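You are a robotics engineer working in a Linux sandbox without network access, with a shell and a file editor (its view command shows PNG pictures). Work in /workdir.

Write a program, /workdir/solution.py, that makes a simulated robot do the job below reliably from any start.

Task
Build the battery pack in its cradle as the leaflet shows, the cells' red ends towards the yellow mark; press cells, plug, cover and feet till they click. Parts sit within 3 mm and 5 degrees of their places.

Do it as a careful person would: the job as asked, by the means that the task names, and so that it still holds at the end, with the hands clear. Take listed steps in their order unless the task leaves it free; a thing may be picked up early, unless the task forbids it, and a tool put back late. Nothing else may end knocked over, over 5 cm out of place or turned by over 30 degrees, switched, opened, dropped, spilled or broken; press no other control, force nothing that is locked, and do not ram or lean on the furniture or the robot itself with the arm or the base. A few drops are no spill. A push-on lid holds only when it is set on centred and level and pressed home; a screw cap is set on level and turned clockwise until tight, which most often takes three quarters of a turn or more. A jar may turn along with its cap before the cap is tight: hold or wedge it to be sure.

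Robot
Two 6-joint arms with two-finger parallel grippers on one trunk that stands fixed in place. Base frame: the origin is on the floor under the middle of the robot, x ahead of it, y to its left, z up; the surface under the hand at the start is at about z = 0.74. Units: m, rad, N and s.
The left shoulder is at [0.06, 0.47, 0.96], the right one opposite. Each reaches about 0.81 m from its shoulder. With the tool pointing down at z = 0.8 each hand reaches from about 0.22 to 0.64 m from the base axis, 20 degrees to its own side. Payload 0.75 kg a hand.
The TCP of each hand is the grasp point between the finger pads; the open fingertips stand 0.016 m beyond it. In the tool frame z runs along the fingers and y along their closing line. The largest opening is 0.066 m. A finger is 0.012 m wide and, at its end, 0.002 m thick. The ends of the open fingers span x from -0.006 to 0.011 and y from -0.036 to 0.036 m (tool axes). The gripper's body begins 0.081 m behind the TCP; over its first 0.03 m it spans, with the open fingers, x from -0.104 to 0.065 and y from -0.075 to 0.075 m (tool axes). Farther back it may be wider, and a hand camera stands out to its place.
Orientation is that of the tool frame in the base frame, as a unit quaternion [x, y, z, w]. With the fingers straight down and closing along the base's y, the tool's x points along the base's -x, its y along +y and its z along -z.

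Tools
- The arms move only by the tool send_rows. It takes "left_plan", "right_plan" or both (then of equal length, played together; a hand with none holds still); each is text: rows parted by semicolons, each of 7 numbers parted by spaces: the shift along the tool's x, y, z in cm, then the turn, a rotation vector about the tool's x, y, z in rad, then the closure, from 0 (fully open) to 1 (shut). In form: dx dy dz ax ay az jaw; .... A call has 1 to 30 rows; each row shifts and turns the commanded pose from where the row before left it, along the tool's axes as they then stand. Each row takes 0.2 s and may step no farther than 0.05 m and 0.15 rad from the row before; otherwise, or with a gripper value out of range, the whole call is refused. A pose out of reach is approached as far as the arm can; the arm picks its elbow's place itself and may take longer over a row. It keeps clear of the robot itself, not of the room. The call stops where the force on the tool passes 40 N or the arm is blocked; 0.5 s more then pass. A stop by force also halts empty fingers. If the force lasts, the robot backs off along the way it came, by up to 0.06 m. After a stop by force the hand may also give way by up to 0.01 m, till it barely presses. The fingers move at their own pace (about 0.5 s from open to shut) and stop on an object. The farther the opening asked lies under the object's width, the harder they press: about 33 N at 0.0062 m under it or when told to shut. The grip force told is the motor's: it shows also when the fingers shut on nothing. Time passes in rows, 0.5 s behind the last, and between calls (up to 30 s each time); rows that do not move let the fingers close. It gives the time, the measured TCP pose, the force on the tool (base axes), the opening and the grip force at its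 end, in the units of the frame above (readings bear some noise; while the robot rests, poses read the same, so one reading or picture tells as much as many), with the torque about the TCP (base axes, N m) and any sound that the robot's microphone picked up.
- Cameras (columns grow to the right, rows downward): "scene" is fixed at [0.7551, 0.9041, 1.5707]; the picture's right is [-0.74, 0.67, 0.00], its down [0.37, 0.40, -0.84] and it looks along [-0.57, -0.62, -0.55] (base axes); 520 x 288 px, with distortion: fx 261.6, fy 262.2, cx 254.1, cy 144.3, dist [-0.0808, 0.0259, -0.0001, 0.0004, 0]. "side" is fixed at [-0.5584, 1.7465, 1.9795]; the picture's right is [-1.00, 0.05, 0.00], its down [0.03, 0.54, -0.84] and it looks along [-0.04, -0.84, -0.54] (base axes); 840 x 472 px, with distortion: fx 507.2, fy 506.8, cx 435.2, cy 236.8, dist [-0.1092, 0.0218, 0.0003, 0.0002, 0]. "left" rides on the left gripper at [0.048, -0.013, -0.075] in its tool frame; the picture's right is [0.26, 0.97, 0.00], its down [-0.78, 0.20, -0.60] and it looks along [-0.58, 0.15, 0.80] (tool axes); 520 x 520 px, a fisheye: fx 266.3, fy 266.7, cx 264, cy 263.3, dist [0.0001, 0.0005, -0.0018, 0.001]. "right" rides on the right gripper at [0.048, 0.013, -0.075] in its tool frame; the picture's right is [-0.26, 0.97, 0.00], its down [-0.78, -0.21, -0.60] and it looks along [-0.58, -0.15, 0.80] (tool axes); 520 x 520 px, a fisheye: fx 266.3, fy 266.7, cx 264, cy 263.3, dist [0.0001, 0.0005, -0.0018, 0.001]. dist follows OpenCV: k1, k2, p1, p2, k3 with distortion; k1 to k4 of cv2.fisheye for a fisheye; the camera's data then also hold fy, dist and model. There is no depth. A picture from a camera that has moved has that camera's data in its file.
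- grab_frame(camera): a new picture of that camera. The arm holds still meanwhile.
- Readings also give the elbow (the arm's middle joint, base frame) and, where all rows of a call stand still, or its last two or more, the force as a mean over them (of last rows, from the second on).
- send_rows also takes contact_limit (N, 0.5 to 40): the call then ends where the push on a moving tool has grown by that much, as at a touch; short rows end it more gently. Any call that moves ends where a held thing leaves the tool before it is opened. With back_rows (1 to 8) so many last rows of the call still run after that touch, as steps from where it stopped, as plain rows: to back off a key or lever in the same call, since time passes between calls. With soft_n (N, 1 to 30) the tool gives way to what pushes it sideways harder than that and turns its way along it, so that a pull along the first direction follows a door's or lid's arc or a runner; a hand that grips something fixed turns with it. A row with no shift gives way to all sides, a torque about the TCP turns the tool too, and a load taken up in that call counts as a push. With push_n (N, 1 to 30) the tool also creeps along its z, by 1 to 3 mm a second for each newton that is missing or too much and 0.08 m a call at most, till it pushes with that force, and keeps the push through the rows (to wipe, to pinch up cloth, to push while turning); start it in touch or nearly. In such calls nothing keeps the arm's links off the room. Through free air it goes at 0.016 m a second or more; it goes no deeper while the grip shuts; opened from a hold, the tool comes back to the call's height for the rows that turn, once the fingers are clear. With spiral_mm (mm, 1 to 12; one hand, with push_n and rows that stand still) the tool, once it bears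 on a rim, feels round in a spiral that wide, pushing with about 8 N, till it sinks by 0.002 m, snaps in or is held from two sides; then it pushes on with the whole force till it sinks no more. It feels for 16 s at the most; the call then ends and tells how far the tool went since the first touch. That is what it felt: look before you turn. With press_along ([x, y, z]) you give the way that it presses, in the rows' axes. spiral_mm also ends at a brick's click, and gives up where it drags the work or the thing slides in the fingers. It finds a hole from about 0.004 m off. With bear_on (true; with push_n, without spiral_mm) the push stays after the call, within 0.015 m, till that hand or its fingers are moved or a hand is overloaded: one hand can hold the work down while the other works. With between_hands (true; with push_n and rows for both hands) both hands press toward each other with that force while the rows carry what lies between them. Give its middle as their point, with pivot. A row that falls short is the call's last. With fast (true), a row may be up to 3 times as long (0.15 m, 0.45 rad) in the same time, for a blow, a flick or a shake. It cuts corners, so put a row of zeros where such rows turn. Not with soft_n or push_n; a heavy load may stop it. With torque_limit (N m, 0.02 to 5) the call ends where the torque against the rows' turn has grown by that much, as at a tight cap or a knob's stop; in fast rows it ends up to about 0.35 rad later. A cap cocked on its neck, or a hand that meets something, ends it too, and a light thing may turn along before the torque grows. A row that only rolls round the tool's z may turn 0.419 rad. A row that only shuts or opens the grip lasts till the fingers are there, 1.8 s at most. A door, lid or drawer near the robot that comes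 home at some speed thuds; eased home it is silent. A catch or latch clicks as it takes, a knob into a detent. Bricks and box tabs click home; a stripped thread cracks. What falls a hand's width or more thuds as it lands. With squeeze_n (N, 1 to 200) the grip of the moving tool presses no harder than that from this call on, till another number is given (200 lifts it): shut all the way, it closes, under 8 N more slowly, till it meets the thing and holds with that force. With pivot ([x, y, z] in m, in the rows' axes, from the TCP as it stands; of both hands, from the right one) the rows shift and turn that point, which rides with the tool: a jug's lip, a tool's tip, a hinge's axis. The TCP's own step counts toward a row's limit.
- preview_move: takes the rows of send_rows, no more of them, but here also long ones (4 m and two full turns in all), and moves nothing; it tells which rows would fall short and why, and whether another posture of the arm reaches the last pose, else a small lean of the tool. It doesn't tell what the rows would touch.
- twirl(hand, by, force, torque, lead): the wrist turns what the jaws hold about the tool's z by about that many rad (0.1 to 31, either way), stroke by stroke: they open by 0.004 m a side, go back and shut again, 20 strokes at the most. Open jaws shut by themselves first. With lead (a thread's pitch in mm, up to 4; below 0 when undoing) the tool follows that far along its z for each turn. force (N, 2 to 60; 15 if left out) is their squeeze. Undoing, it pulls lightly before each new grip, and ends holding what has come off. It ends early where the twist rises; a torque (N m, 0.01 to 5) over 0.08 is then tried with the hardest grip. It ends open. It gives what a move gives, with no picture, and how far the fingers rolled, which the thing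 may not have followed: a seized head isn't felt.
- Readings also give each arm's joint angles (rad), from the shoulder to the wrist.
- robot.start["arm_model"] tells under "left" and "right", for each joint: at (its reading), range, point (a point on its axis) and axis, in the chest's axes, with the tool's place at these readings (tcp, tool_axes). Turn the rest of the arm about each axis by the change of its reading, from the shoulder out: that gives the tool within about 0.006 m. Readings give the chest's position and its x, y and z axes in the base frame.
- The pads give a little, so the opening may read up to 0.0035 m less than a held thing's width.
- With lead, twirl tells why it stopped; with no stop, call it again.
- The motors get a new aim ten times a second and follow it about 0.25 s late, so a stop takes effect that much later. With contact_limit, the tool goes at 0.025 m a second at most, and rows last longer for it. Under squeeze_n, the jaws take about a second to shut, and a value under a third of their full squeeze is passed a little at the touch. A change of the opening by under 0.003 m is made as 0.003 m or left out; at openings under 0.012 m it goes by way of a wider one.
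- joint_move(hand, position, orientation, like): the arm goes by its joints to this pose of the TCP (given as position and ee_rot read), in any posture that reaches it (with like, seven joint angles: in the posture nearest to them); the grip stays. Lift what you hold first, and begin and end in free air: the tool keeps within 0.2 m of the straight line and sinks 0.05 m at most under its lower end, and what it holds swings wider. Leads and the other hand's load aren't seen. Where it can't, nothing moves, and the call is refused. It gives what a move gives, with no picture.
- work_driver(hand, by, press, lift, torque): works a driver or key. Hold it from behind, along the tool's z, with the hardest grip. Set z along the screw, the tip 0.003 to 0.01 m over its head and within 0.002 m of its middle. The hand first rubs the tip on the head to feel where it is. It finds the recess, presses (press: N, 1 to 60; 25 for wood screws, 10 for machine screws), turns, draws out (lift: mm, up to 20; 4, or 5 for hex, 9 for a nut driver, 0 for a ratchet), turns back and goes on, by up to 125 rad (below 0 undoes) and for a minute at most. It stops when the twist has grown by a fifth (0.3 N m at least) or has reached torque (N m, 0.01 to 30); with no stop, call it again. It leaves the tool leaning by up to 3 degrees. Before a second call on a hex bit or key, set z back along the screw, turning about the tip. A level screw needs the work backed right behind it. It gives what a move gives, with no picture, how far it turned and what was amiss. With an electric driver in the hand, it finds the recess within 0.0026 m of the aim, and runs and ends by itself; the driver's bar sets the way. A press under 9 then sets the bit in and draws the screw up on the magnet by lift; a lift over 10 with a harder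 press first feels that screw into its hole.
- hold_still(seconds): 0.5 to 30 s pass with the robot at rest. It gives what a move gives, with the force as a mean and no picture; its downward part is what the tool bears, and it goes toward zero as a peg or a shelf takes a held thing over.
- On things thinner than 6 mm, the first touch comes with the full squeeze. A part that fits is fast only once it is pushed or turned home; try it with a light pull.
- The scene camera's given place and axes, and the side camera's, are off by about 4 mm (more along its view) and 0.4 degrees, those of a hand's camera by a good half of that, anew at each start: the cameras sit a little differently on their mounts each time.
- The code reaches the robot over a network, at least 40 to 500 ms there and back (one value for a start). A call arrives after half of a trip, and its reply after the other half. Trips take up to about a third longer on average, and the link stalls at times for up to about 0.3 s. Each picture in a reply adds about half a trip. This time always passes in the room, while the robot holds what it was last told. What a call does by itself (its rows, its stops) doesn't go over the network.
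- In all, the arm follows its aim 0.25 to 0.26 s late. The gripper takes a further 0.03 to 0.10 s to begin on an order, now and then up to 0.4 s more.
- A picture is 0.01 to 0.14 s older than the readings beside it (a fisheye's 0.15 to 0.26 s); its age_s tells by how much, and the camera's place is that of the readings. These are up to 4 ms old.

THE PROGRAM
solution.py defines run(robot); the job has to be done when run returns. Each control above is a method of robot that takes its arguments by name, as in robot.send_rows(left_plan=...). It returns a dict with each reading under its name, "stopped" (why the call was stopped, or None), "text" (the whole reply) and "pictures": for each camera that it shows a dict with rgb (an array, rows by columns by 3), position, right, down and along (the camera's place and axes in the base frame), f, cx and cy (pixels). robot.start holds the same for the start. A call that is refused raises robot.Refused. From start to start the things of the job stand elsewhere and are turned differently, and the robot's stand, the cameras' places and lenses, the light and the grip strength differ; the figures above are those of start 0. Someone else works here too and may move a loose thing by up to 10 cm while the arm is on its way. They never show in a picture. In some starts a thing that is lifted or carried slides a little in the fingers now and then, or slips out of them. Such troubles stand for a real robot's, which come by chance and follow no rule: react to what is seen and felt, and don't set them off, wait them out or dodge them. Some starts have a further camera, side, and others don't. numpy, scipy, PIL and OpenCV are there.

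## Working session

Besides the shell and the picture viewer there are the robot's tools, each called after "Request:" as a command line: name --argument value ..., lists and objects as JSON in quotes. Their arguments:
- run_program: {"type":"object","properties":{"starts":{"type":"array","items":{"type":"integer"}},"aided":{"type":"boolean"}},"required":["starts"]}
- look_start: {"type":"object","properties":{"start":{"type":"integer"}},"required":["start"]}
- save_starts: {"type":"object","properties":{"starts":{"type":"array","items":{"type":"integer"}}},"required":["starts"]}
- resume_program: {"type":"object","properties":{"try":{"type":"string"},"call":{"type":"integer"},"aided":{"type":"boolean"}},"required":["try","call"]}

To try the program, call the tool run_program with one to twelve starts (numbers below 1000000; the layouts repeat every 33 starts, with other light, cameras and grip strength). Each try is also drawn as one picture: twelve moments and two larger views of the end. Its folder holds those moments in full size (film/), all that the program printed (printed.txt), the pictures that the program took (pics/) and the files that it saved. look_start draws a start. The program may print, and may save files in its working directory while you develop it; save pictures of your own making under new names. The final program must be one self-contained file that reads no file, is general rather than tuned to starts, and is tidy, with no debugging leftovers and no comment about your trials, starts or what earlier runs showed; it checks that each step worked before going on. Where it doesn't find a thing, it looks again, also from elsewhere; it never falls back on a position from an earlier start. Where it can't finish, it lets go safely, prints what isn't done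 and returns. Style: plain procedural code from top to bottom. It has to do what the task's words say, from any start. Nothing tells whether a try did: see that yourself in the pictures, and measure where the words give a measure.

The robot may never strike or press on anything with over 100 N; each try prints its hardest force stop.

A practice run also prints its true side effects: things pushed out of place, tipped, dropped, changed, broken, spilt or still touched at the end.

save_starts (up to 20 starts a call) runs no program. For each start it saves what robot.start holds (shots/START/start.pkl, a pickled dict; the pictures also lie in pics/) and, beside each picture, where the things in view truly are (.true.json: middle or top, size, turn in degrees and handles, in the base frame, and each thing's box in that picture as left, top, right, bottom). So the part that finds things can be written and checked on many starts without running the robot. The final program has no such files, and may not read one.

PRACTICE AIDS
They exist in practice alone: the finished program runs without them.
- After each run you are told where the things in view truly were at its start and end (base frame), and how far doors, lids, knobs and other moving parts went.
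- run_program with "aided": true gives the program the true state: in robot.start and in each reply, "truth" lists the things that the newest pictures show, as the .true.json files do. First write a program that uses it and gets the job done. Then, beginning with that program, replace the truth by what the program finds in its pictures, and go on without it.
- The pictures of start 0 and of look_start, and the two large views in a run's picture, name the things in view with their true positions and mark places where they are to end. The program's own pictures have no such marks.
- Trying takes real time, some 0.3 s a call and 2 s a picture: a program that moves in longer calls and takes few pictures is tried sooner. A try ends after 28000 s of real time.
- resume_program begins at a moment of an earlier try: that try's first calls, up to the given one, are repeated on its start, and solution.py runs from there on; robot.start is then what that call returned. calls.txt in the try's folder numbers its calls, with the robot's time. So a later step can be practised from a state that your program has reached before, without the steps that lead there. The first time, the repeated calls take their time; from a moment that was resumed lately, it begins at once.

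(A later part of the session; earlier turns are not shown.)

```bash
cd /workdir; cat src/e_find.py src/f_plan.py
```

```text
# ---------------------------------------------------------------- finding things

# How each kind looks from above: the height of that view, then weighted patches (mm) of the colour layers.
PATTERNS = {
    'holder': (4, [('blue', 1, (-120, 120, -44, 44))]),
    'shell': (5, [('dark', 0.7, (-108, 106, -27, 27)), ('yellow', 0.3, (112, 126, -25, 25)),
                  ('dark', -0.15, (-110, 110, 34, 42)), ('dark', -0.15, (-110, 110, -42, -34))]),
    'cover': (10, [('dark', 1, (-108, 108, -27, 27)), ('dark', -0.2, (-110, 110, 38, 46)), ('dark', -0.2, (-110, 110, -46, -38)),
                   ('dark', -0.15, (118, 126, -27, 27)), ('dark', -0.15, (-126, -118, -27, 27))]),
    'cell': (10, [('green', 0.55, (-30, 19, -6, 6)), ('red', 0.45, (23, 31, -6, 6))]),
    'plug': (15, [('cream', 0.8, (-8, 8, -18, 18)), ('gold', 0.5, (-8, 8, -18, 18)), ('cream', -0.25, (-26, -18, -20, 20)),
                  ('cream', -0.25, (18, 26, -20, 20)), ('cream', -0.25, (-10, 10, 28, 36)), ('cream', -0.25, (-10, 10, -36, -28))]),
    'foot': (12, [('level', 4, (-10, 10, -5, 5)), ('level', -1.2, (-12, 12, 8, 11)), ('level', -1.2, (-12, 12, -11, -8)),
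                  ('level', -0.8, (13, 16, -7, 7)), ('level', -0.8, (-16, -13, -7, 7)), ('plain', 1, (-10, 10, -5, 5)),
                  ('strange', -4, (-35, 35, -30, 30))]),
}
GRID = 2 * MM
BENCH_MIDDLE, BENCH_HALF = (0.5, -0.1), (0.32, 0.6)


def paint(image, places, points, value):
    """Fills the hull of the points in an image that lies on the grid of places."""
    step = places[0, 1, 0] - places[0, 0, 0]
    hull = cv2.convexHull(np.int32(np.round((points[:, :2] - places[0, 0, :2]) / step * 16)))
    cv2.fillConvexPoly(image, hull, value, cv2.LINE_8, 4)


def candidates(pictures, kind, middle, half, taken, count):
    """The best places for a thing of that kind, apart from the things taken: (score, pose) each."""
    height, patches = PATTERNS[kind]
    places = plane(middle, half, TABLE + height * MM, GRID)
    names = sorted({name for name, _, _ in patches})
    maps, seen = evidence(pictures, places, names, taken)
    stack = np.dstack([maps[name] for name in names])
    size = int(max(np.hypot(max(np.abs(box[:2])), max(np.abs(box[2:]))) for _, _, box in patches) * MM / GRID) + 1
    stack = cv2.copyMakeBorder(stack, size, size, size, size, cv2.BORDER_CONSTANT)
    u, v = np.meshgrid(*[np.arange(-size, size + 1) * GRID / MM] * 2)
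    best, angles = np.full(seen.shape, -9.0), np.zeros(seen.shape)
    for angle in np.arange(0, 360 if kind in ('shell', 'cell') else 180, 4 if size > 25 else 7.5) * DEG:
        x, y = u * np.cos(angle) + v * np.sin(angle), v * np.cos(angle) - u * np.sin(angle)
        kernel = np.zeros(u.shape + (len(names),), np.float32)
        for name, weight, (x0, x1, y0, y1) in patches:
            inside = np.clip(np.minimum.reduce([x - x0, x1 - x, y - y0, y1 - y]) * MM / GRID + 0.5, 0, 1)
            kernel[..., names.index(name)] += weight * inside / inside.sum()
        score = cv2.matchTemplate(stack, kernel, cv2.TM_CCORR)
        angles[score > best] = angle
        best = np.maximum(best, score)
    found = []
    for _ in range(count):
        at = np.unravel_index(best.argmax(), best.shape)
        X = lying(*places[at][:2], TABLE, angles[at])
        found.append((best[at], X))
        paint(best, places, apply(X, corners(np.add(SOLIDS[kind][0], [-5, 5] * 3))), -9)
    return found


def best_views(pictures, point, count):
    """The pictures that show the point from nearest."""
    views = [picture for picture in pictures
             if sample(picture['free'], pixels(picture, apply(inv(eye(picture)), point[None])))[0] > 0.99]
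    return sorted(views, key=lambda picture: np.linalg.norm(eye(picture)[:3, 3] - point))[:count]


def upright(X):
    """A cell's pose, rolled so that its y is level."""
    y = unit(np.cross([0, 0, 1], X[:3, 0]))
    return pose(np.stack([X[:3, 0], y, np.cross(X[:3, 0], y)], 1), X[:3, 3])


def refit(pictures, kind, start, across, height, lean, boxes, radii=(7, 5, 3, 2, 2)):
    """Fits a thing that rests near start; the numbers are how far off that may be."""
    up = np.abs(start[2, :3]) > 0.7
    spread = np.r_[np.where(up, height, across), np.where(up, 12 * across, lean)]
    if kind == 'cell':
        spread[3] = 1e-5
    result = fit(pictures, SHAPES[kind], start, spread, boxes, radii, 1.2 if kind == 'foot' else 3.0)
    if kind == 'cell':
        result['pose'] = upright(result['pose'])
    return result


def comb_score(pictures, X):
    """How well the stripes that the pictures show lie where a plug at X has its comb."""
    score = 0.0
    y = np.linspace(-18.8, 18.8, 48, endpoint=False)
    lines = [(8 * s, z, s, 0) for s in (1, -1) for z in (-7, -5, 0, 3, 6)] + [(x, 10 * s, 0, s) for s in (1, -1) for x in (-6, -3, 4, 6)]
    for picture in pictures:
        viewer = apply(inv(X), eye(picture)[:3, 3])
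        for x, z, *normal in lines:
            at = pixels(picture, apply(inv(eye(picture)) @ X, np.c_[0 * y + x, y, 0 * y + z] * MM))
            if unit(viewer - [x * MM, 0, z * MM])[::2] @ normal > 0.3 and sample(picture['free'], at).min() > 0.99:
                blue = sample(picture['smooth'], at)[:, 2]
                stripes = abs(np.mean((blue - blue.mean()) * np.exp(2j * np.pi * y / 4.7))) / (blue.mean() + 10)
                score += (stripes - 0.008) * (1 if x > 3 and z > -2 else -1)
    return score


def plug_pose(pictures, X, boxes):
    """Fits the plug, whose length lies along X's y, and tells from its comb which side is up."""
    options = []
    for turn, height in ((0, 10), (-90, 8)):
        start = lying(*X[:2, 3], X[2, 3] + height * MM, yaw_of(X)) @ pose(ry(turn * DEG))
        result = refit(pictures, 'plug', start, 0.004, 0.0012, 0.03, boxes)
        for flip in (np.eye(3), rx(np.pi), ry(np.pi), rz(np.pi)):
            turned = result['pose'] @ pose(flip)
            options.append(dict(result, pose=turned, score=comb_score(pictures, turned) + 0.5 * result['share']))
    return max(options, key=lambda option: option['score'])


def board_pose(pictures, holder):
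    """Fits the board in the clips along either edge of the holder."""
    results = []
    for side in (1, -1):
        start = holder['pose'] @ shift(0, 0.039 * side, 0.004)
        results.append(refit(best_views(pictures, start[:3, 3], 3), 'board', start, 0.003, 0.001, 0.02, others()))
    return max(results, key=lambda result: result['share'])


def foot_score(pictures, X):
    """Near 1 if X has an even top of about the bench's grey, a little pinker, and dark sides."""
    features = []
    for picture in pictures:
        at = lambda points: pixels(picture, apply(inv(eye(picture)) @ X, points))
        colour = lambda points: np.log(sample(picture['smooth'], at(points)) + 4).reshape(-1, 3)
        top = colour(plane((0, 0), (0.009, 0.0045), 0.012, 1.5 * MM))
        ring = np.array([[0.028 * np.cos(a), 0.025 * np.sin(a), 0] for a in np.linspace(0, 2 * np.pi, 40)])
        bare = sample(layers(picture)['plain'] * picture['free'], at(ring)) > 0.5
        r, g, b = top.mean(0) - np.median(colour(ring)[bare] if bare.sum() > 3 else top, 0)
        viewer = apply(inv(X), eye(picture)[:3, 3])
        sides = [colour(np.array([side])).mean() - top.mean() for side in MM * np.array([(12, 0, 6), (-12, 0, 6), (0, 7, 6), (0, -7, 6)])
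                 if (viewer - side)[:2] @ unit(side[:2]) > 0.25 * viewer[2]]
        features.append([((r + b) / 2 - g - 0.011) / 0.01, (r - b - 0.006) / 0.022, (g + 0.05) / 0.09,
                         max(top.mean(1).std() - 0.025, 0) / 0.015, max(max(sides, default=-0.45) + 0.45, 0) / 0.15])
    return 1 - np.square(np.median(features, 0)).sum() / 10


LEAST_SCORE = {'holder': 0.6, 'shell': 0.75, 'cover': 0.7, 'cell': 0.62, 'plug': 0.6, 'foot': 1.0}
COUNT = {'holder': 1, 'shell': 1, 'cover': 1, 'cell': 6, 'board': 1, 'plug': 1, 'foot': 2}


def known(kind, placed=None):
    return [thing for thing in S['things'] if thing['kind'] == kind and placed in (None, thing['placed'])]


def find(pictures, kind, middle, half):
    """Adds to the known things those of that kind that are missing and show in this part of the bench."""
    missing = COUNT[kind] - len(known(kind))
    if kind == 'board':
        results = [board_pose(pictures, holder) for holder in known('holder')][:missing]
        S['things'] += [{'kind': kind, 'pose': r['pose'], 'placed': False} for r in results if r['share'] > 0.4]
        return
    flat = ('cradle', 'holder', 'shell', 'cover')
    taken = [thing for thing in S['things'] if thing['kind'] not in flat or kind in ('plug', 'foot') or
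             kind != 'cell' and thing['kind'] in flat[2:]]
    results = []
    for score, X in candidates(pictures, kind, middle, half, taken, missing + 2 + 3 * (kind == 'foot')) if missing else ():
        views = best_views(pictures, X[:3, 3], 3)
        if score < LEAST_SCORE[kind] or not views:
            continue
        if kind == 'plug':
            result = plug_pose(views, X, others())
        elif kind == 'cell':
            result = refit(views, kind, X @ shift(z=0.011), 0.004, 0.004, 0.12, others())
        else:
            result = refit(views, kind, X, 0.005, 0.0012, 0.01, others(), (9, 7, 5, 3, 2, 2) if kind in flat else (4, 3, 2, 2))
        if kind == 'foot':
            score = foot_score(best_views(pictures, X[:3, 3], 4), result['pose'])
        if result['share'] > 0.4 and score > 0.45:
            results.append((score + 0.2 * result['share'], result['pose']))
    results.sort(key=lambda result: -result[0])
    S['things'] += [{'kind': kind, 'pose': X, 'placed': False} for _, X in results[:missing]]


# ---------------------------------------------------------------- the room on the bench

MAP = plane((0.55, -0.05), (0.4, 0.7), TABLE, MM)
COARSE = MAP[::10, ::10]


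def open_view(picture):
    """Mask of the pixels that show bench, floor or a known thing."""
    level = cv2.GaussianBlur(np.log(picture['smooth'].mean(2) + 4), (0, 0), 1.0)
    even = np.hypot(cv2.Sobel(level, -1, 1, 0), cv2.Sobel(level, -1, 0, 1)) < 0.11
    plain = np.uint8((layers(picture)['plain'] > 0.5) & even & (picture['free'] > 0))
    labels = cv2.connectedComponents(cv2.erode(plain, np.ones((3, 3), np.uint8)), connectivity=4)[1].astype(np.float32)
    near = np.round(pixels(picture, apply(inv(eye(picture)), plane((0.42, -0.08), (0.14, 0.45), TABLE, 0.01)))).astype(int)
    near = labels[near[..., 1].clip(0, len(labels) - 1), near[..., 0].clip(0, labels.shape[1] - 1)]
    names, counts = np.unique(near[near > 0], return_counts=True)
    bench = cv2.dilate(np.uint8(np.isin(labels, names[counts > 8])), np.ones((7, 7), np.uint8))
    floor = cv2.morphologyEx(np.uint8(layers(picture)['floor'] > 0.3), cv2.MORPH_OPEN, np.ones((13, 13), np.uint8))
    return cv2.morphologyEx(bench | floor | covered(picture, S['things'], 10), cv2.MORPH_CLOSE, np.ones((5, 5), np.uint8)) * picture['free']


def map_strangers(pictures):
    """How high things that are not part of the job may stand, and where the bench is bare."""
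    levels = np.arange(0, 0.27, 0.015)
    points = COARSE[None] + (levels[:, None] * [0, 0, 1])[:, None, None]
    clear, seen = np.zeros(points.shape[:3], bool), np.zeros(COARSE.shape[:2], bool)
    for picture in pictures:
        at = pixels(picture, apply(inv(eye(picture)), points))
        clear |= sample(open_view(picture), at) > 0.5
        seen |= sample(picture['free'], at[0]) > 0.99
    heights = (np.cumprod(~clear, 0).sum(0) * 0.015 * seen * (COARSE[..., 0] > 0.27)).astype(np.float32)
    count, labels, stats, _ = cv2.connectedComponentsWithStats((heights > 0).astype(np.uint8))
    depth = cv2.distanceTransform(np.uint8((heights > 0) | ~seen), cv2.DIST_L2, 3) * 0.01
    heights = np.where(stats[labels, 4] > 250, np.minimum(heights, 0.015 + 1.8 * depth), np.minimum(heights, 0.12))  # leaflets lean back
    heights = cv2.dilate(heights, np.ones((3, 3), np.uint8))
    maps, shown = evidence(pictures, COARSE, ['plain'], S['things'])
    bare = seen & (heights == 0) & ((maps['plain'] > 0.5) | ~shown | clear[0] & (COARSE[..., 0] > 0.42))
    full = lambda image: np.repeat(np.repeat(np.pad(image, 1, 'edge'), 10, 0), 10, 1)[15:, 15:][:MAP.shape[0], :MAP.shape[1]]
    S['strangers'], S['bare'] = full(heights), full(bare)


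def survey(pictures):
    """Finds all loose things anew."""
    S['things'] = [thing for thing in S['things'] if thing['placed']]
    for kind in COUNT:
        find(pictures, kind, BENCH_MIDDLE, BENCH_HALF)
    map_strangers(pictures)


def height_map(*but):
    """How high everything stands over the bench, but for the things given."""
    heights = S['strangers'].copy()
    boxes = [apply(thing['pose'], corners(box)) for thing in S['things'] if not any(thing is one for one in but)
             for box in SOLIDS[thing['kind']]]
    own = np.zeros_like(heights)
    for points in sorted(boxes, key=lambda points: points[:, 2].max()):
        paint(own, MAP, points, points[:, 2].max() - TABLE)
    return np.maximum(heights, own)


# ---------------------------------------------------------------- planning grasps

TIP = MM * np.array([[8.7, 0, 16.8], [0, 0, 15.4]])  # the corners of a fingertip


# Points on the hand's body, on the camera's stalk, on the bracket opposite to it and on the wrist.
BODY = MM * np.array([(x, y, z) for x in (-40, -20, 0, 20, 40) for y in np.linspace(-75, 75, 9) for z in (-78, -111)]
                     + [(x, y, z) for x in (50, 66) for y in (-26, -9, 9, 26) for z in (-64, -90)]
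                     + [(x, y, z) for x, z in ((-60, -88), (-82, -81), (-104, -84), (-122, -115), (-100, -150)) for y in (-30, -10, 10, 30)]
                     + [(x, y, z) for x in (-40, 0, 40) for y in (-40, 0, 40) for z in (-160, -200, -235)])


def finger_points(width):
    """Points on the fingers at that opening, in the tool frame."""
    fingers = []
    for back in (0, 2, 4, 7, 10, 14, 19, 25, 32, 40, 50, 60):
        near, far, out = 8.7 + 0.1 * back, -0.29 * back, 2 + 0.78 * back
        rim = np.array([(far, 0), (far, 2 + 0.1 * back), (near - 8, out), (near, out), (near, 0), (far, 0)])
        fingers += [(*(a + (b - a) * t), 16.3 - back) for a, b in zip(rim, rim[1:]) for t in (0, 0.33, 0.67)]
    fingers = MM * np.array(fingers) + [0, width / 2, 0]
    return np.vstack([fingers, fingers * [1, -1, 1]])


def grasp(turn, pitch, along, lowest):
    """The tool in a thing's frame: turned about z and leaning between its fingers by these degrees,
    its tips so many mm along the thing and their lowest corner at that height."""
    R = rz(turn * DEG) @ ry(pitch * DEG) @ DOWN
    tip = TIP @ R.T
    return pose(R, np.array([along, 0, lowest]) * MM - [*tip.mean(0)[:2], tip[:, 2].min()])


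def grasps(turns, pitches, alongs, lowest):
    return [grasp(turn, pitch, along, lowest) for turn in turns for pitch in pitches for along in alongs]


PITCHES = range(-42, 37, 6)
GRASPS = {
    'shell': grasps((0, 180), PITCHES, range(-75, 76, 15), 1.5),
    'cover': grasps((0, 180), PITCHES, range(-75, 76, 15), 4),
    'cell': grasps((0, 180), PITCHES, (-12, -8, -4, 0, 4, 8, 12), -4.5),
    'board': grasps((0, 180), PITCHES, (-30, -15, 0, 15, 30), 12),
    'plug': [pose(ry(a * DEG) @ rz(turn * DEG) @ DOWN) @ shift(-0.004, 0, -0.012) for a in range(-180, 180, 6) for turn in (0, 180)],
    'foot': grasps((0, 180, 90, 270), PITCHES, (0,), 5.2),
}
GRASPS = {kind: np.array(poses) for kind, poses in GRASPS.items()}
THICKNESS = {'shell': (0, 0.058), 'cover': (0, 0.058), 'cell': (0, 0.018), 'board': (0, 0.002), 'plug': (0, 0.04), 'foot': (0.024, 0.014)}
LEEWAY = 0.011  # by how much the fingers open beyond a thing to take it


def thickness(kind, G):
    """How thick the thing is between the fingers, for a grasp G."""
    return THICKNESS[kind][int(abs(G[1, 1]) > 0.7)]


def terrain(*but):
    """The height map, widened a little and a lot."""
    heights = height_map(*but)
    return [cv2.dilate(heights, cv2.getStructuringElement(cv2.MORPH_ELLIPSE, (size, size))) for size in (3, 9, 25)]


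def sinking(heights, poses, points):
    """For each pose, how deep the lowest of its points lies under the map."""
    moved = (points @ poses[:, :3, :3].transpose(0, 2, 1) + poses[:, None, :3, 3] - MAP[0, 0]).astype(np.float32)
    u, v = (np.clip(moved[..., i] / MM + 0.5, 0, heights.shape[1 - i] - 1).astype(int) for i in (0, 1))
    return (heights[v, u] - moved[..., 2]).max(1)


def reach_cost(hand, poses):
    """Infinite for poses out of reach; grows with the tool's lean, a flat view and towards the arm's limits."""
    wrist = poses[:, :3, 3] - poses[:, :3, 2] * HAND_LENGTH - shoulder(hand)
    distance = np.linalg.norm(wrist, axis=1)
    heading = np.arctan2(wrist[:, 1], wrist[:, 0])
    dip = np.arctan2(-wrist[:, 2], np.hypot(wrist[:, 0], wrist[:, 1])) + np.arccos(np.clip(distance / (UPPER_ARM + FOREARM), 0, 1))
    forearm = np.stack([np.cos(heading) * np.cos(dip), np.sin(heading) * np.cos(dip), -np.sin(dip)], 1)
    local = np.einsum('nij,ni->nj', poses[:, :3, :3], forearm)
    roll = np.abs(np.arctan2(local[:, 1], -local[:, 0]))
    lean = np.arccos(np.clip(-poses[:, 2, 2], -1, 1))
    cost = 0.6 * (lean / (30 * DEG)) ** 2 + np.clip((distance - 0.585) / 0.012, 0, None) ** 2 + np.clip((roll - 2.5) / 0.3, 0, None) ** 2
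    cost += np.clip((np.arccos(-poses[:, 2, :3] @ MOUNT[hand][:3, 2]) - 45 * DEG) / (16 * DEG), 0, None) ** 2
    return np.where((distance < 0.599) & (distance > 0.24) & (local[:, 2] < 0.88) & (roll < 2.8) & (lean < 50 * DEG), cost, np.inf)


def touch_cost(maps, poses, width):
    """Grows with how near the gripper, at that opening, comes to anything."""
    fingers = finger_points(min(width, WIDEST))
    deep = lambda heights, points, margin, most: np.clip((sinking(heights, poses, points) + margin) / MM, 0, most)
    return (0.8 * deep(maps[0], fingers, 0, 15) + 0.15 * deep(maps[1], fingers, 0, 15)
            + 0.4 * deep(maps[1], BODY, 0.004, 30) + 0.08 * deep(maps[2], BODY, 0.015, 30))


def variants(kind, X, rolls, either_way):
    """The poses that stand for the same place."""
    if kind == 'cell':
        return [X @ pose(rx(roll * DEG)) for roll in rolls]
    return [X, X @ pose(rz(np.pi))] if either_way and kind in ('cover', 'board', 'foot') else [X]


def stand_costs(hand, kind, places, maps, leeway):
    """For each grasp, the least cost of holding the thing at one of the places, and which place that is."""
    G = GRASPS[kind]
    poses = (np.array(places)[:, None] @ G).reshape(-1, 4, 4)
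    cost = reach_cost(hand, poses)
    widths = np.tile([thickness(kind, g) for g in G], len(places)) if maps else []
    for width in np.unique(widths):
        chosen = np.isfinite(cost) & (widths == width)
        if chosen.any():
            cost[chosen] += touch_cost(maps, poses[chosen], width + leeway)
    cost = cost.reshape(len(places), -1)
    return cost.min(0), cost.argmin(0)


PICK_ROLLS = (0, -12, 12, -24, 24, -36, 36)
SEAT_ROLLS = (0, -7, 7, -14, 14, -21, 21)


def pick_costs(kind, X, maps):
    """For each hand: the cost of each grasp on a thing at X, and the thing's pose that goes with it."""
    places = variants(kind, X, PICK_ROLLS, False)
    tips = (GRASPS[kind] @ [*TIP.mean(0), 1])[:, 0]
    off_centre = (tips / (0.012 if kind == 'cell' else 0.045)) ** 2 * (0.3 if kind == 'cell' else 1.0)
    costs = {hand: stand_costs(hand, kind, places, maps, LEEWAY) for hand in HANDS}
    return {hand: (cost + off_centre, np.array(places)[which]) for hand, (cost, which) in costs.items()}


def put_costs(kind, places, maps, weight=1.0):
    costs = {hand: stand_costs(hand, kind, places, maps, 0.003) for hand in HANDS}
    return {hand: (weight * cost, np.array(places)[which]) for hand, (cost, which) in costs.items()}


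def best_move(kind, picks, puts):
    """The cheapest way to take a thing from one place to the other with one grasp."""
    hand = min(HANDS, key=lambda hand: (picks[hand][0] + puts[hand][0]).min())
    total = picks[hand][0] + puts[hand][0]
    i = total.argmin()
    return {'cost': total[i], 'hand': hand, 'grasp': GRASPS[kind][i], 'from': picks[hand][1][i], 'to': puts[hand][1][i]}


def resting(kind, X, x, y, yaw):
    """The pose of a thing that lies like X, at that spot on the bench."""
    R = rz(yaw - yaw_of(X @ pose(rz(np.pi / 2)))) @ X[:3, :3] if kind == 'plug' else rz(yaw)
    low = 0.009 if kind == 'cell' else -(corners(SOLIDS[kind][0]) @ R.T)[:, 2].min()
    return pose(R, (x, y, TABLE + low))


def free_spots(kind, heights):
    """Spots on the bare bench with room for the thing and the fingers: (x, y, room) each."""
    room = cv2.distanceTransform(np.uint8(S['bare'] & (heights < MM))[::2, ::2], cv2.DIST_L2, 3)[::10, ::10] * 2 * MM
    places = MAP[::20, ::20]
    near = np.hypot(places[..., 0] - 0.06, np.abs(places[..., 1]) - 0.47) < 0.64
    chosen = near & (room > {'cell': 0.036, 'plug': 0.036, 'foot': 0.026}.get(kind, 0.04))
    return np.c_[places[chosen][:, :2], room[chosen]]


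def has_room(kind, X, heights):
    box = np.add(SOLIDS[kind][0], [-10, 10, -12, 12, 0, 0])
    points = plane((0, 0), (box[1] * MM, box[3] * MM), 0, 4 * MM).reshape(-1, 3)
    return sinking(np.where(S['bare'], heights, 1), X[None], points)[0] < MM - (X[2, 3] - TABLE)


def plug_turn(X):
    """The turn about its length (y) that brings the plug one quarter nearer to standing."""
    angle = np.arctan2(X[2, 0], X[2, 2])
    return 0.0 if abs(angle) < 45 * DEG else np.sign(angle) * np.pi / 2


def plan_detour(thing, picks, seat_puts, maps):
    """The cheapest move to a spot on the bench, from where the thing goes on to its seat."""
    kind, X = thing['kind'], thing['pose']
    turn = plug_turn(X) if kind == 'plug' else 0.0
    if kind == 'plug':
        X = X @ pose(ry(turn))
    spots = free_spots(kind, maps[0])
    spots = spots[np.random.default_rng(len(spots)).permutation(len(spots))[:70]]

    def judge(rest, room, maps):
        places = variants(kind, rest, (0, -12, 12, -24, 24), False)
        if turn:
            places = [resting(kind, rest @ pose(ry(-turn * lean / 90)), *rest[:2, 3], yaw_of(rest @ pose(rz(np.pi / 2))))
                      for lean in (18,)]
        first = best_move(kind, picks, put_costs(kind, places, maps))
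        ready = kind != 'plug' or not plug_turn(rest)
        then = best_move(kind, pick_costs(kind, rest, maps), seat_puts)['cost'] if ready else 0.0
        way = np.linalg.norm(rest[:2, 3] - X[:2, 3]) + 0.5 * np.linalg.norm(rest[:2, 3] - S['cradle'][:2, 3])
        return dict(first, cost=first['cost'] + min(then, 30) + 2 * way + 0.04 / room, rest=rest, room=room, spot=True)

    rough = [judge(resting(kind, X, x, y, yaw), room, None) for x, y, room in spots for yaw in np.arange(0, 360, 30) * DEG]
    rough = [plan for plan in sorted(rough, key=lambda plan: plan['cost']) if np.isfinite(plan['cost'])]
    fine = []
    for plan in rough:
        if len(fine) < 20 and has_room(kind, plan['rest'], maps[0]):
            fine.append(judge(plan['rest'], plan['room'], maps))
    return min(fine, key=lambda plan: plan['cost'], default={'cost': np.inf})


def plan_seating(things, seats, park=False):
    """The best next move that brings one of the things towards one of the seats, or off the cradle."""
    kind = things[0]['kind']
    maps = terrain()
    puts = [put_costs(kind, variants(kind, seat, SEAT_ROLLS, True), maps, 1.5) for seat in seats]
    plans, starts = [], []
    for thing in things:
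        own = terrain(thing)
        picks = pick_costs(kind, thing['pose'], own)
        starts.append((min(picks[hand][0].min() for hand in HANDS), thing, picks, own))
        plans += [dict(best_move(kind, picks, put), thing=thing, seat=i, spot=False) for i, put in enumerate(puts) if not park]
    ease = [min(put[hand][0].min() for hand in HANDS) for put in puts]
    best = min(plans, key=lambda plan: plan['cost'] - ease[plan['seat']], default={'cost': np.inf, 'seat': 0})
    if best['cost'] - ease[best['seat']] > 5:
        _, thing, picks, own = min(starts, key=lambda start: start[0])
        detour = plan_detour(thing, picks, puts[best['seat']], own)
        if detour['cost'] + 2 < best['cost']:
            return dict(detour, thing=thing, seat=best['seat'])
    return best


# ---------------------------------------------------------------- the seats, in the shell's frame

FAR_ROW = [shift(x, 0.0144, 0.0114) for x in (-0.07, 0, 0.07)]
NEAR_ROW = [shift(x, -0.0144, 0.0114) for x in (-0.07, 0, 0.07)]
BOARD_SEAT = shift(z=0.0025)
PLUG_SEAT = shift(0.119, 0, 0.0137)
COVER_SEAT = shift(z=0.008)
FOOT_SEATS = [COVER_SEAT @ shift(x, 0, 0.0162) for x in (-0.078, 0.078)]
SHELL_SEAT = shift(-0.009)  # in the cradle's frame


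def in_the_way(thing):
    """Whether a loose thing lies where the shell has to go."""
    line = apply(inv(S['cradle']) @ thing['pose'], np.linspace(-1, 1, 9)[:, None] * [SOLIDS[thing['kind']][0][1] * MM, 0, 0])
    return (np.abs(line[:, :2]) < (0.135, 0.05)).all(1).any()
```

```bash
cd /workdir; cat src/g_act.py src/z_run.py dev/trace.py; cat show.py build.sh py
```

```text
# ---------------------------------------------------------------- moving about

def underside(kind):
    """Points along the lower and upper rims of a thing."""
    low, high = np.reshape(SOLIDS[kind][0], (3, 2)).T * MM
    return np.array([(x, y, z) for x in np.linspace(low[0], high[0], int((high[0] - low[0]) / 0.012) + 2)
                     for y in np.linspace(low[1], high[1], 3) for z in (low[2], high[2])])


def travel(hand, goal, held=None):
    """Goes to the pose, no higher than is needed to pass over everything; tells whether it got there."""
    points = np.vstack([finger_points(max(opening(hand), S['jaw'][hand])), BODY])
    if held:
        points = np.vstack([points, apply(held['grip'], underside(held['kind']))])
    path = np.array([tool(hand)] + route(hand, tool(hand), goal, 0.015))
    z = path[:, 2, 3] + np.clip(sinking(terrain(held)[2], path, points) + 0.018, 0, None)
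    z = np.maximum.reduce([z, np.r_[z[1:], 0], np.r_[0, z[:-1]]])
    z = np.minimum(np.maximum.accumulate(z), np.maximum.accumulate(z[::-1])[::-1])
    raised = [pulled_in(hand, shift(z=height - M[2, 3]) @ M, 0.6) for M, height in zip(path, z)]
    first, last = (raised[:1] * 2 * int(z[0] - path[0, 2, 3] > 0.004)), (raised[-1:] * int(z[-1] - goal[2, 3] > 0.004))
    return not move(hand, *first, *raised[1:-1][::1 if held else 2], *last * 2, goal)['stopped']


def settle(hand, goal, tolerance, pace=0.012):
    """Moves straight to the pose and corrects till the tool is within tolerance of it."""
    for _ in range(3):
        if move(hand, goal, pace=pace)['stopped']:
            return False
        miss = (tool(hand) - goal)[:3, 3]
        if np.hypot(miss[0], miss[1]) < tolerance and abs(miss[2]) < 3 * tolerance:
            break
    return True


def rise(hand, height):
    return not move(hand, pulled_in(hand, shift(z=height) @ tool(hand), 0.6), pace=0.012, free=False)['stopped']


def go_to_rest(hand):
    if np.linalg.norm(tool(hand)[:3, 3] - rest_pose(hand)[:3, 3]) > 0.03:
        travel(hand, rest_pose(hand))
    if S['jaw'][hand] < WIDEST:
        set_jaw(hand, WIDEST)


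def look_around():
    """Finds all loose things anew."""
    for hand in HANDS:
        go_to_rest(hand)
    survey(overview())
    move_both({hand: [rest_pose(hand)] for hand in HANDS})


# ---------------------------------------------------------------- measuring from close by

def track(picture, thing):
    """Measures a resting thing anew; tells whether it is about where it was thought to be."""
    kind, boxes = thing['kind'], others(thing)
    lean = 0.03 if kind == 'cell' else 0.01
    result = refit([picture], kind, thing['pose'], 0.002, 0.0012, lean, boxes)
    if result['share'] < 0.7:
        start = scan(picture, SHAPES[kind], thing['pose'], 0.009, 10 * DEG, boxes)
        result = clearly_better(result, refit([picture], kind, start, 0.003, 0.0012, lean, boxes))
    if result['share'] < 0.5 or result['count'] < 14:
        return False
    thing['pose'] = result['pose']
    return True


def clearly_better(usual, other):
    return other if other['count'] > 1.15 * usual['count'] + 3 else usual


def squeezed(grip):
    """The pose in the tool frame that a thing takes when the fingers shut on it."""
    axis = np.abs(grip[1, :3]).argmax()
    side = grip[:3, axis] * np.sign(grip[1, axis])
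    turn = rot(np.cross(side, [0, 1, 0]))
    at_tips = apply(inv(grip), TIP.mean(0)) * (np.arange(3) != axis)
    return pose(turn @ grip[:3, :3], TIP.mean(0) - turn @ grip[:3, :3] @ at_tips)


def measure_grip(picture, thing):
    """Measures how the thing lies between the fingers; tells whether it is seen there."""
    frame = true_pose(picture['hand'], picture['tool'])
    closing = np.abs(thing['grip'][1, :3]) > 0.7
    results = []
    for slide, turn, radii in ((0.0008, 1 * DEG, (5, 3, 2, 2)), (0.005, 8 * DEG, (16, 12, 9, 7, 5, 3, 2, 2))):
        spread = np.r_[np.where(closing, 0.0005, slide), np.where(closing, turn, 1 * DEG)]
        if thing['kind'] == 'cell':
            spread[3] = 1e-5
        results.append(fit([picture], SHAPES[thing['kind']], frame @ thing['grip'], spread, radii=radii))
    result = clearly_better(*results)
    if result['share'] < 0.45 or result['count'] < 10:
        return False
    thing['grip'] = inv(frame) @ result['pose']
    return True


def measure_station(picture, held=None):
    """The small shift that brings the cradle, or the shell in it, to where this picture has it."""
    cradle, = known('cradle')
    frame = true_pose(picture['hand'], picture['tool'])
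    boxes = [bulk(dict(held, pose=frame @ held['grip']), 1.5 * MM)] if held else []
    boxes += others(held, cradle)
    change = np.eye(4)
    for thing, spread in [(cradle, [0.0008] * 3 + [0.004] * 3)] + [(shell, [0.0005, 0.0005, 0.0002, 0.001, 0.001, 0.004]) for shell in known('shell', True)]:
        beside = [bulk(shell, MM) for shell in known('shell', True) if shell is not thing]
        result = fit([picture], SHAPES[thing['kind']], change @ thing['pose'], spread, boxes + beside, (5, 3, 2, 2))
        if result['share'] > 0.45 and result['count'] > 25:
            change = result['pose'] @ inv(thing['pose'])
    return change


def seat_frame(kind):
    return known('cradle' if kind == 'shell' else 'shell')[0]['pose']


def offset_from_seat(picture, thing, seat):
    """The thing's pose relative to its seat, or None if it is not seen near there."""
    kind = thing['kind']
    home = measure_station(picture) @ seat_frame(kind) @ seat
    start = home @ inv(seat_frame(kind) @ seat) @ thing['pose']
    result = refit([picture], kind, upright(start) if kind == 'cell' else start, 0.003, 0.003, 0.05, others(thing, *known('cradle')))
    return inv(home) @ result['pose'] if result['share'] > 0.4 and result['count'] > 12 else None


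# ---------------------------------------------------------------- taking and putting

def take(plan):
    """Picks the thing up as planned; tells whether the hand holds it."""
    hand, thing, G = plan['hand'], plan['thing'], plan['grasp']
    kind, planned = thing['kind'], thing['pose']
    in_thing = inv(planned) @ plan['from'] @ G
    width = thickness(kind, G)
    go_to_rest(OTHER[hand])
    S['jaw'][hand] = WIDEST
    travel(hand, shift(z=0.06) @ planned @ in_thing)
    for height in (0.03, 0.0):
        if not track(look(hand), thing):
            look_around()
            return False
        miss = untwist(inv(planned) @ thing['pose'])
        if np.linalg.norm(miss[:3]) > 0.01 or np.linalg.norm(miss[3:]) > 12 * DEG:
            return False
        goal = thing['pose'] @ in_thing
        if height:
            move(hand, shift(z=height) @ goal, pace=0.012)
    S['jaw'][hand] = min(width + LEEWAY, WIDEST)
    settle(hand, shift(z=0.018) @ goal, 0.0013)
    move(hand, goal, pace=0.006, free=False)
    set_jaw(hand, 0)
    thing['grip'] = squeezed(inv(tool(hand)) @ goal @ inv(G))
    if holds(hand, thing) and rise(hand, 0.03) and measure_grip(look(hand), thing):
        return True
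    let_go(hand, thing)
    look_around()
    return False


def holds(hand, thing):
    width = thickness(thing['kind'], inv(thing['grip']))
    return width - 0.005 < opening(hand) < width + 0.004


def let_go(hand, thing):
    relax(hand)
    thing['pose'] = tool(hand) @ thing['grip']
    set_jaw(hand, thickness(thing['kind'], inv(thing['grip'])) + 0.004)
    rise(hand, 0.02)
    S['jaw'][hand] = WIDEST
    rise(hand, 0.025)


def set_down(plan):
    """Puts the held thing on a free spot of the bench."""
    hand, thing = plan['hand'], plan['thing']
    goal = lambda height: shift(z=height) @ plan['to'] @ inv(thing['grip'])
    if travel(hand, goal(0.025), thing) and holds(hand, thing):
        measure_grip(look(hand), thing)
        move(hand, goal(0.004), goal(0), pace=0.007, free=False)
        push(hand, np.array([0, 0, -2.0]), 2, 0.001)
    let_go(hand, thing)
    thing['pose'] = plan['rest']
    if not track(look(hand), thing):
        look_around()


# How high over its seat a thing is still free, and where it begins to bear.
MOUTH = {'shell': 0.010, 'cell': 0.017, 'board': 0.015, 'plug': 0.008, 'cover': 0.012, 'foot': 0.008}
BEARS = {'shell': 0.0, 'cell': 0.005, 'board': 0.001, 'plug': 0.002, 'cover': 0.003, 'foot': 0.002}


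def put_in(plan, seat):
    """Brings the held thing into its seat and presses it home; tells whether it sits there."""
    hand, thing = plan['hand'], plan['thing']
    kind = thing['kind']
    place = plan['to']
    goal = lambda height: shift(z=height) @ place @ inv(thing['grip'])
    there = travel(hand, goal(MOUTH[kind] + 0.018), thing)
    for height in (MOUTH[kind] + 0.003, MOUTH[kind]):
        if not there or not holds(hand, thing):
            let_go(hand, thing)
            look_around()
            return False
        picture = look(hand)
        measure_grip(picture, thing)
        place = measure_station(picture, thing) @ plan['to']
        there = settle(hand, goal(height), 0.0008 if height == MOUTH[kind] else 0.003)
    move(hand, goal(BEARS[kind]), pace=0.003, free=False)
    clicks = S['clicks']
    for force in (0, 3, 8, 14, 20) if kind not in ('shell', 'board') else (0, 3, 8):
        reply = push(hand, np.array([0, 0, -force]), 3, 0.0015) if force else S['reading']
        note('push', force, apply(inv(seat_frame(kind)), (tool(hand) @ thing['grip'])[:3, 3]) * 1000 - apply(inv(seat_frame(kind)), place[:3, 3]) * 1000, reply[hand + '_wrist_force'], S['clicks'] - clicks)
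        if reply['stopped'] or S['clicks'] > clicks:
            break
    let_go(hand, thing)
    thing['pose'] = plan['to']
    if kind == 'shell':
        move(hand, view_pose(hand, place[:3, 3], 0.17, yaw_of(place) + np.pi / 2 * SIDE[hand]))
    offset = offset_from_seat(look(hand), thing, seat)
    note('SEATED', None if offset is None else six(offset))
    thing.update(pose=seat_frame(kind) @ seat, placed=True)
    if kind == 'shell' and offset is not None:
        thing['pose'] = thing['pose'] @ lying(*offset[:2, 3], 0, yaw_of(offset))
        if np.abs(offset[:3, 3]).max() > 0.002:
            raise Exception('shell')
    return True


# ---------------------------------------------------------------- the job

def begin(robot):
    S.clear()
    S.update(robot=robot, reading=dict(robot.start), sightings=[], clicks=0, goal={}, cradle=lying(0, 0, CRADLE_TOP, 0))
    for key in ('offsets', 'mount'):
        S[key] = {hand: np.zeros(6) for hand in HANDS}
    S['aim'] = {hand: read_pose(hand) for hand in HANDS}
    S['band'] = {hand: BAND.copy() for hand in HANDS}
    S['jaw'] = {hand: WIDEST for hand in HANDS}
    for hand in HANDS:
        anchor(hand)


def clear_cradle():
    for _ in range(10):
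        cells = [cell for cell in known('cell', False) if in_the_way(cell)]
        if not cells:
            return True
        plan = plan_seating(cells, [seat_frame('shell') @ SHELL_SEAT @ FAR_ROW[1]], park=True)
        if np.isfinite(plan['cost']) and take(plan):
            set_down(plan)
    return False


def install(kind, seats):
    """Brings things of that kind into all the seats; tells whether that has worked."""
    seats = list(seats)
    for _ in range(2 * len(seats) + 5):
        if not known(kind, False):
            look_around()
            continue
        plan = plan_seating(known(kind, False), [seat_frame(kind) @ seat for seat in seats])
        if not np.isfinite(plan['cost']):
            look_around()
        elif take(plan):
            if plan['spot']:
                set_down(plan)
            elif put_in(plan, seats[plan['seat']]):
                seats.pop(plan['seat'])
        if not seats:
            return True
    return False


def run(robot):
    begin(robot)
    pictures = overview()
    if not find_cradle(pictures):
        print('Nothing is done: the cradle was not found.')
        return
    refine_calibration()
    S['things'] = [{'kind': 'cradle', 'pose': S['cradle'], 'placed': True}]
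    survey(pictures)
    clear_cradle()
    for kind, seats in (('shell', [SHELL_SEAT]), ('cell', FAR_ROW), ('cell', NEAR_ROW), ('board', [BOARD_SEAT]),
                        ('plug', [PLUG_SEAT]), ('cover', [COVER_SEAT]), ('foot', FOOT_SEATS)):
        if not install(kind, seats):
            print('Not done: the', kind, 'and what comes after it.')
            break
    for hand in HANDS:
        go_to_rest(hand)


import pickle, time, traceback
np.set_printoptions(linewidth=200, suppress=True, precision=1)
LOG, FITS, TRUTH, EVENTS = [], [], [], []
def note(*a):
    print(f"[{S['reading']['t']:.0f}|{len(LOG) - 1}]", *a, flush=True)
_look = look
def look(hand):
    raw = S['robot'].grab_frame(camera=hand)
    p = prepare(hand, raw['pictures'][hand], opening(hand))
    p['index'] = len(LOG)
    LOG.append({k: v for k, v in p.items() if k not in ('smooth', 'free')})
    LOG[-1].update(t=S['reading']['t'], truth=raw.get('truth'), things=[dict(t) for t in S.get('things', [])])
    return p
_fit = fit
def fit(pictures, shape, start, spread, boxes=(), *a, **k):
    r = _fit(pictures, shape, start, spread, boxes, *a, **k)
    FITS.append(dict(r, pics=[p.get('index') for p in pictures], shape=shape.__name__, start=start, spread=spread, boxes=boxes))
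    return r
def six(M): return untwist(M) * [1000, 1000, 1000, 1 / DEG, 1 / DEG, 1 / DEG]
def lean(M): return int(np.degrees(np.arccos(min(1, -M[2, 2]))))
_plan = plan_seating
def plan_seating(things, seats, park=False):
    p = _plan(things, seats, park)
    if np.isfinite(p['cost']):
        note('PLAN', things[0]['kind'], p['hand'], 'spot' if p['spot'] else f"seat{p['seat']}", f"cost {p['cost']:.1f} lean", lean(p['from'] @ p['grasp']), lean(p['to'] @ p['grasp']), 'from', p['from'][:3, 3] * 1000, 'to', p['to'][:3, 3] * 1000)
    else: note('PLAN', things[0]['kind'], 'none')
    return p
_track = track
def track(picture, thing):
    before = thing['pose']; n = len(FITS)
    ok = _track(picture, thing)
    r = max(FITS[n:], key=lambda r: r['count'])
    note(' track', ok, six(inv(before) @ r['pose']), r['count'], f"{r['share']:.2f}")
    return ok
_grip = measure_grip
def measure_grip(picture, thing):
    before = thing['grip']
    ok = _grip(picture, thing)
    note(' grip', ok, six(inv(before) @ thing['grip']), FITS[-2]['count'], FITS[-1]['count'], f"{FITS[-2]['share']:.2f}", f"w {picture['opening'] * 1000:.1f}")
    return ok
_station = measure_station
def measure_station(picture, held=None):
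    n = len(FITS)
    r = _station(picture, held)
    C = S['cradle']
    note(' station', six(inv(C) @ r @ C), [(f['count'], round(float(f['share']), 2)) for f in FITS[n:]])
    return r
_settle = settle
def settle(hand, goal, *a, **k):
    r = _settle(hand, goal, *a, **k)
    e = tool(hand) @ inv(goal)
    note(' settle', (tool(hand)[:3, 3] - goal[:3, 3]) * 1000, rotvec(e[:3, :3]) / DEG)
    return r
_send = send
def send(paths, **options):
    r = _send(paths, **options)
    if r['stopped']: note('  STOP', r['stopped'][:150])
    for line in r['text'].split('\n'):
        if any(w in line.lower() for w in ('sound', 'heard', 'click', 'thud', 'microphone')): note('  SOUND', line[:150])
    return r
_survey = survey
def survey(pictures):
    _survey(pictures)
    note('SURVEY', {k: len(known(k)) for k in COUNT})
_run = run
def run(robot):
    try: _run(robot)
    except Exception: traceback.print_exc(file=__import__('sys').stdout)
    finally:
        keep = {k: S[k] for k in S if k not in ('robot', 'reading')}
        pickle.dump(dict(pics=LOG, fits=FITS, S=keep), open('log.pkl', 'wb'))
        print('cpu', round(time.process_time()))
"""./py show.py run idx[,idx..] [scale] [cols] : pictures with the fits drawn"""
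from off import *
import sys
def pic_with_fits(d, i, scale=1.0, g=0.7, fits=True):
    p = d['pics'][i]
    im = cv2.resize(gam(p['rgb'], g), None, fx=scale, fy=scale, interpolation=cv2.INTER_CUBIC)
    for f in d['fits'] if fits else ():
        if f['pics'] == [i] and hasattr(lib, f['shape']):
            X = f['pose']; cam = eye(p); o = getattr(lib, f['shape'])(apply(inv(X), cam[:3, 3]))
            o = o[~hidden(apply(X, o[:, :3]), cam[:3, 3], f['boxes'])]
            if len(o) < 2: continue
            found, normal, st, free = find_edges(p, inv(cam) @ X, o, 2)
            miss = ((pixels(p, apply(inv(cam) @ X, o[:, :3])) - found) * normal).sum(1)
            im = overlay(p, X, o[free], scale, im=im, agree=((st > 3) & (abs(miss) < 1))[free])
    cv2.putText(im, str(i), (5, 20), 0, 0.7, (255, 255, 0), 2)
    return im
if __name__ == '__main__':
    d = load_run(sys.argv[1]); sc = float(sys.argv[3]) if len(sys.argv) > 3 else 1.0
    ims = [pic_with_fits(d, abs(int(i)), sc, fits=not i.startswith('-'))[:int(430 * sc)] for i in sys.argv[2].split(',')]
    save('a', grid(ims, int(sys.argv[4]) if len(sys.argv) > 4 else 3))
#!/bin/bash
# usage: build.sh [dev-file ...]  -> solution.py
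cd /workdir
cat src/[a-z]_*.py "$@" > solution.py
cat src/[a-z]_*.py > lib.py
python3 -m py_compile solution.py
#!/bin/bash
cd /workdir; PYTHONPATH=/workdir:$PYTHONPATH exec python3 "$@"
```

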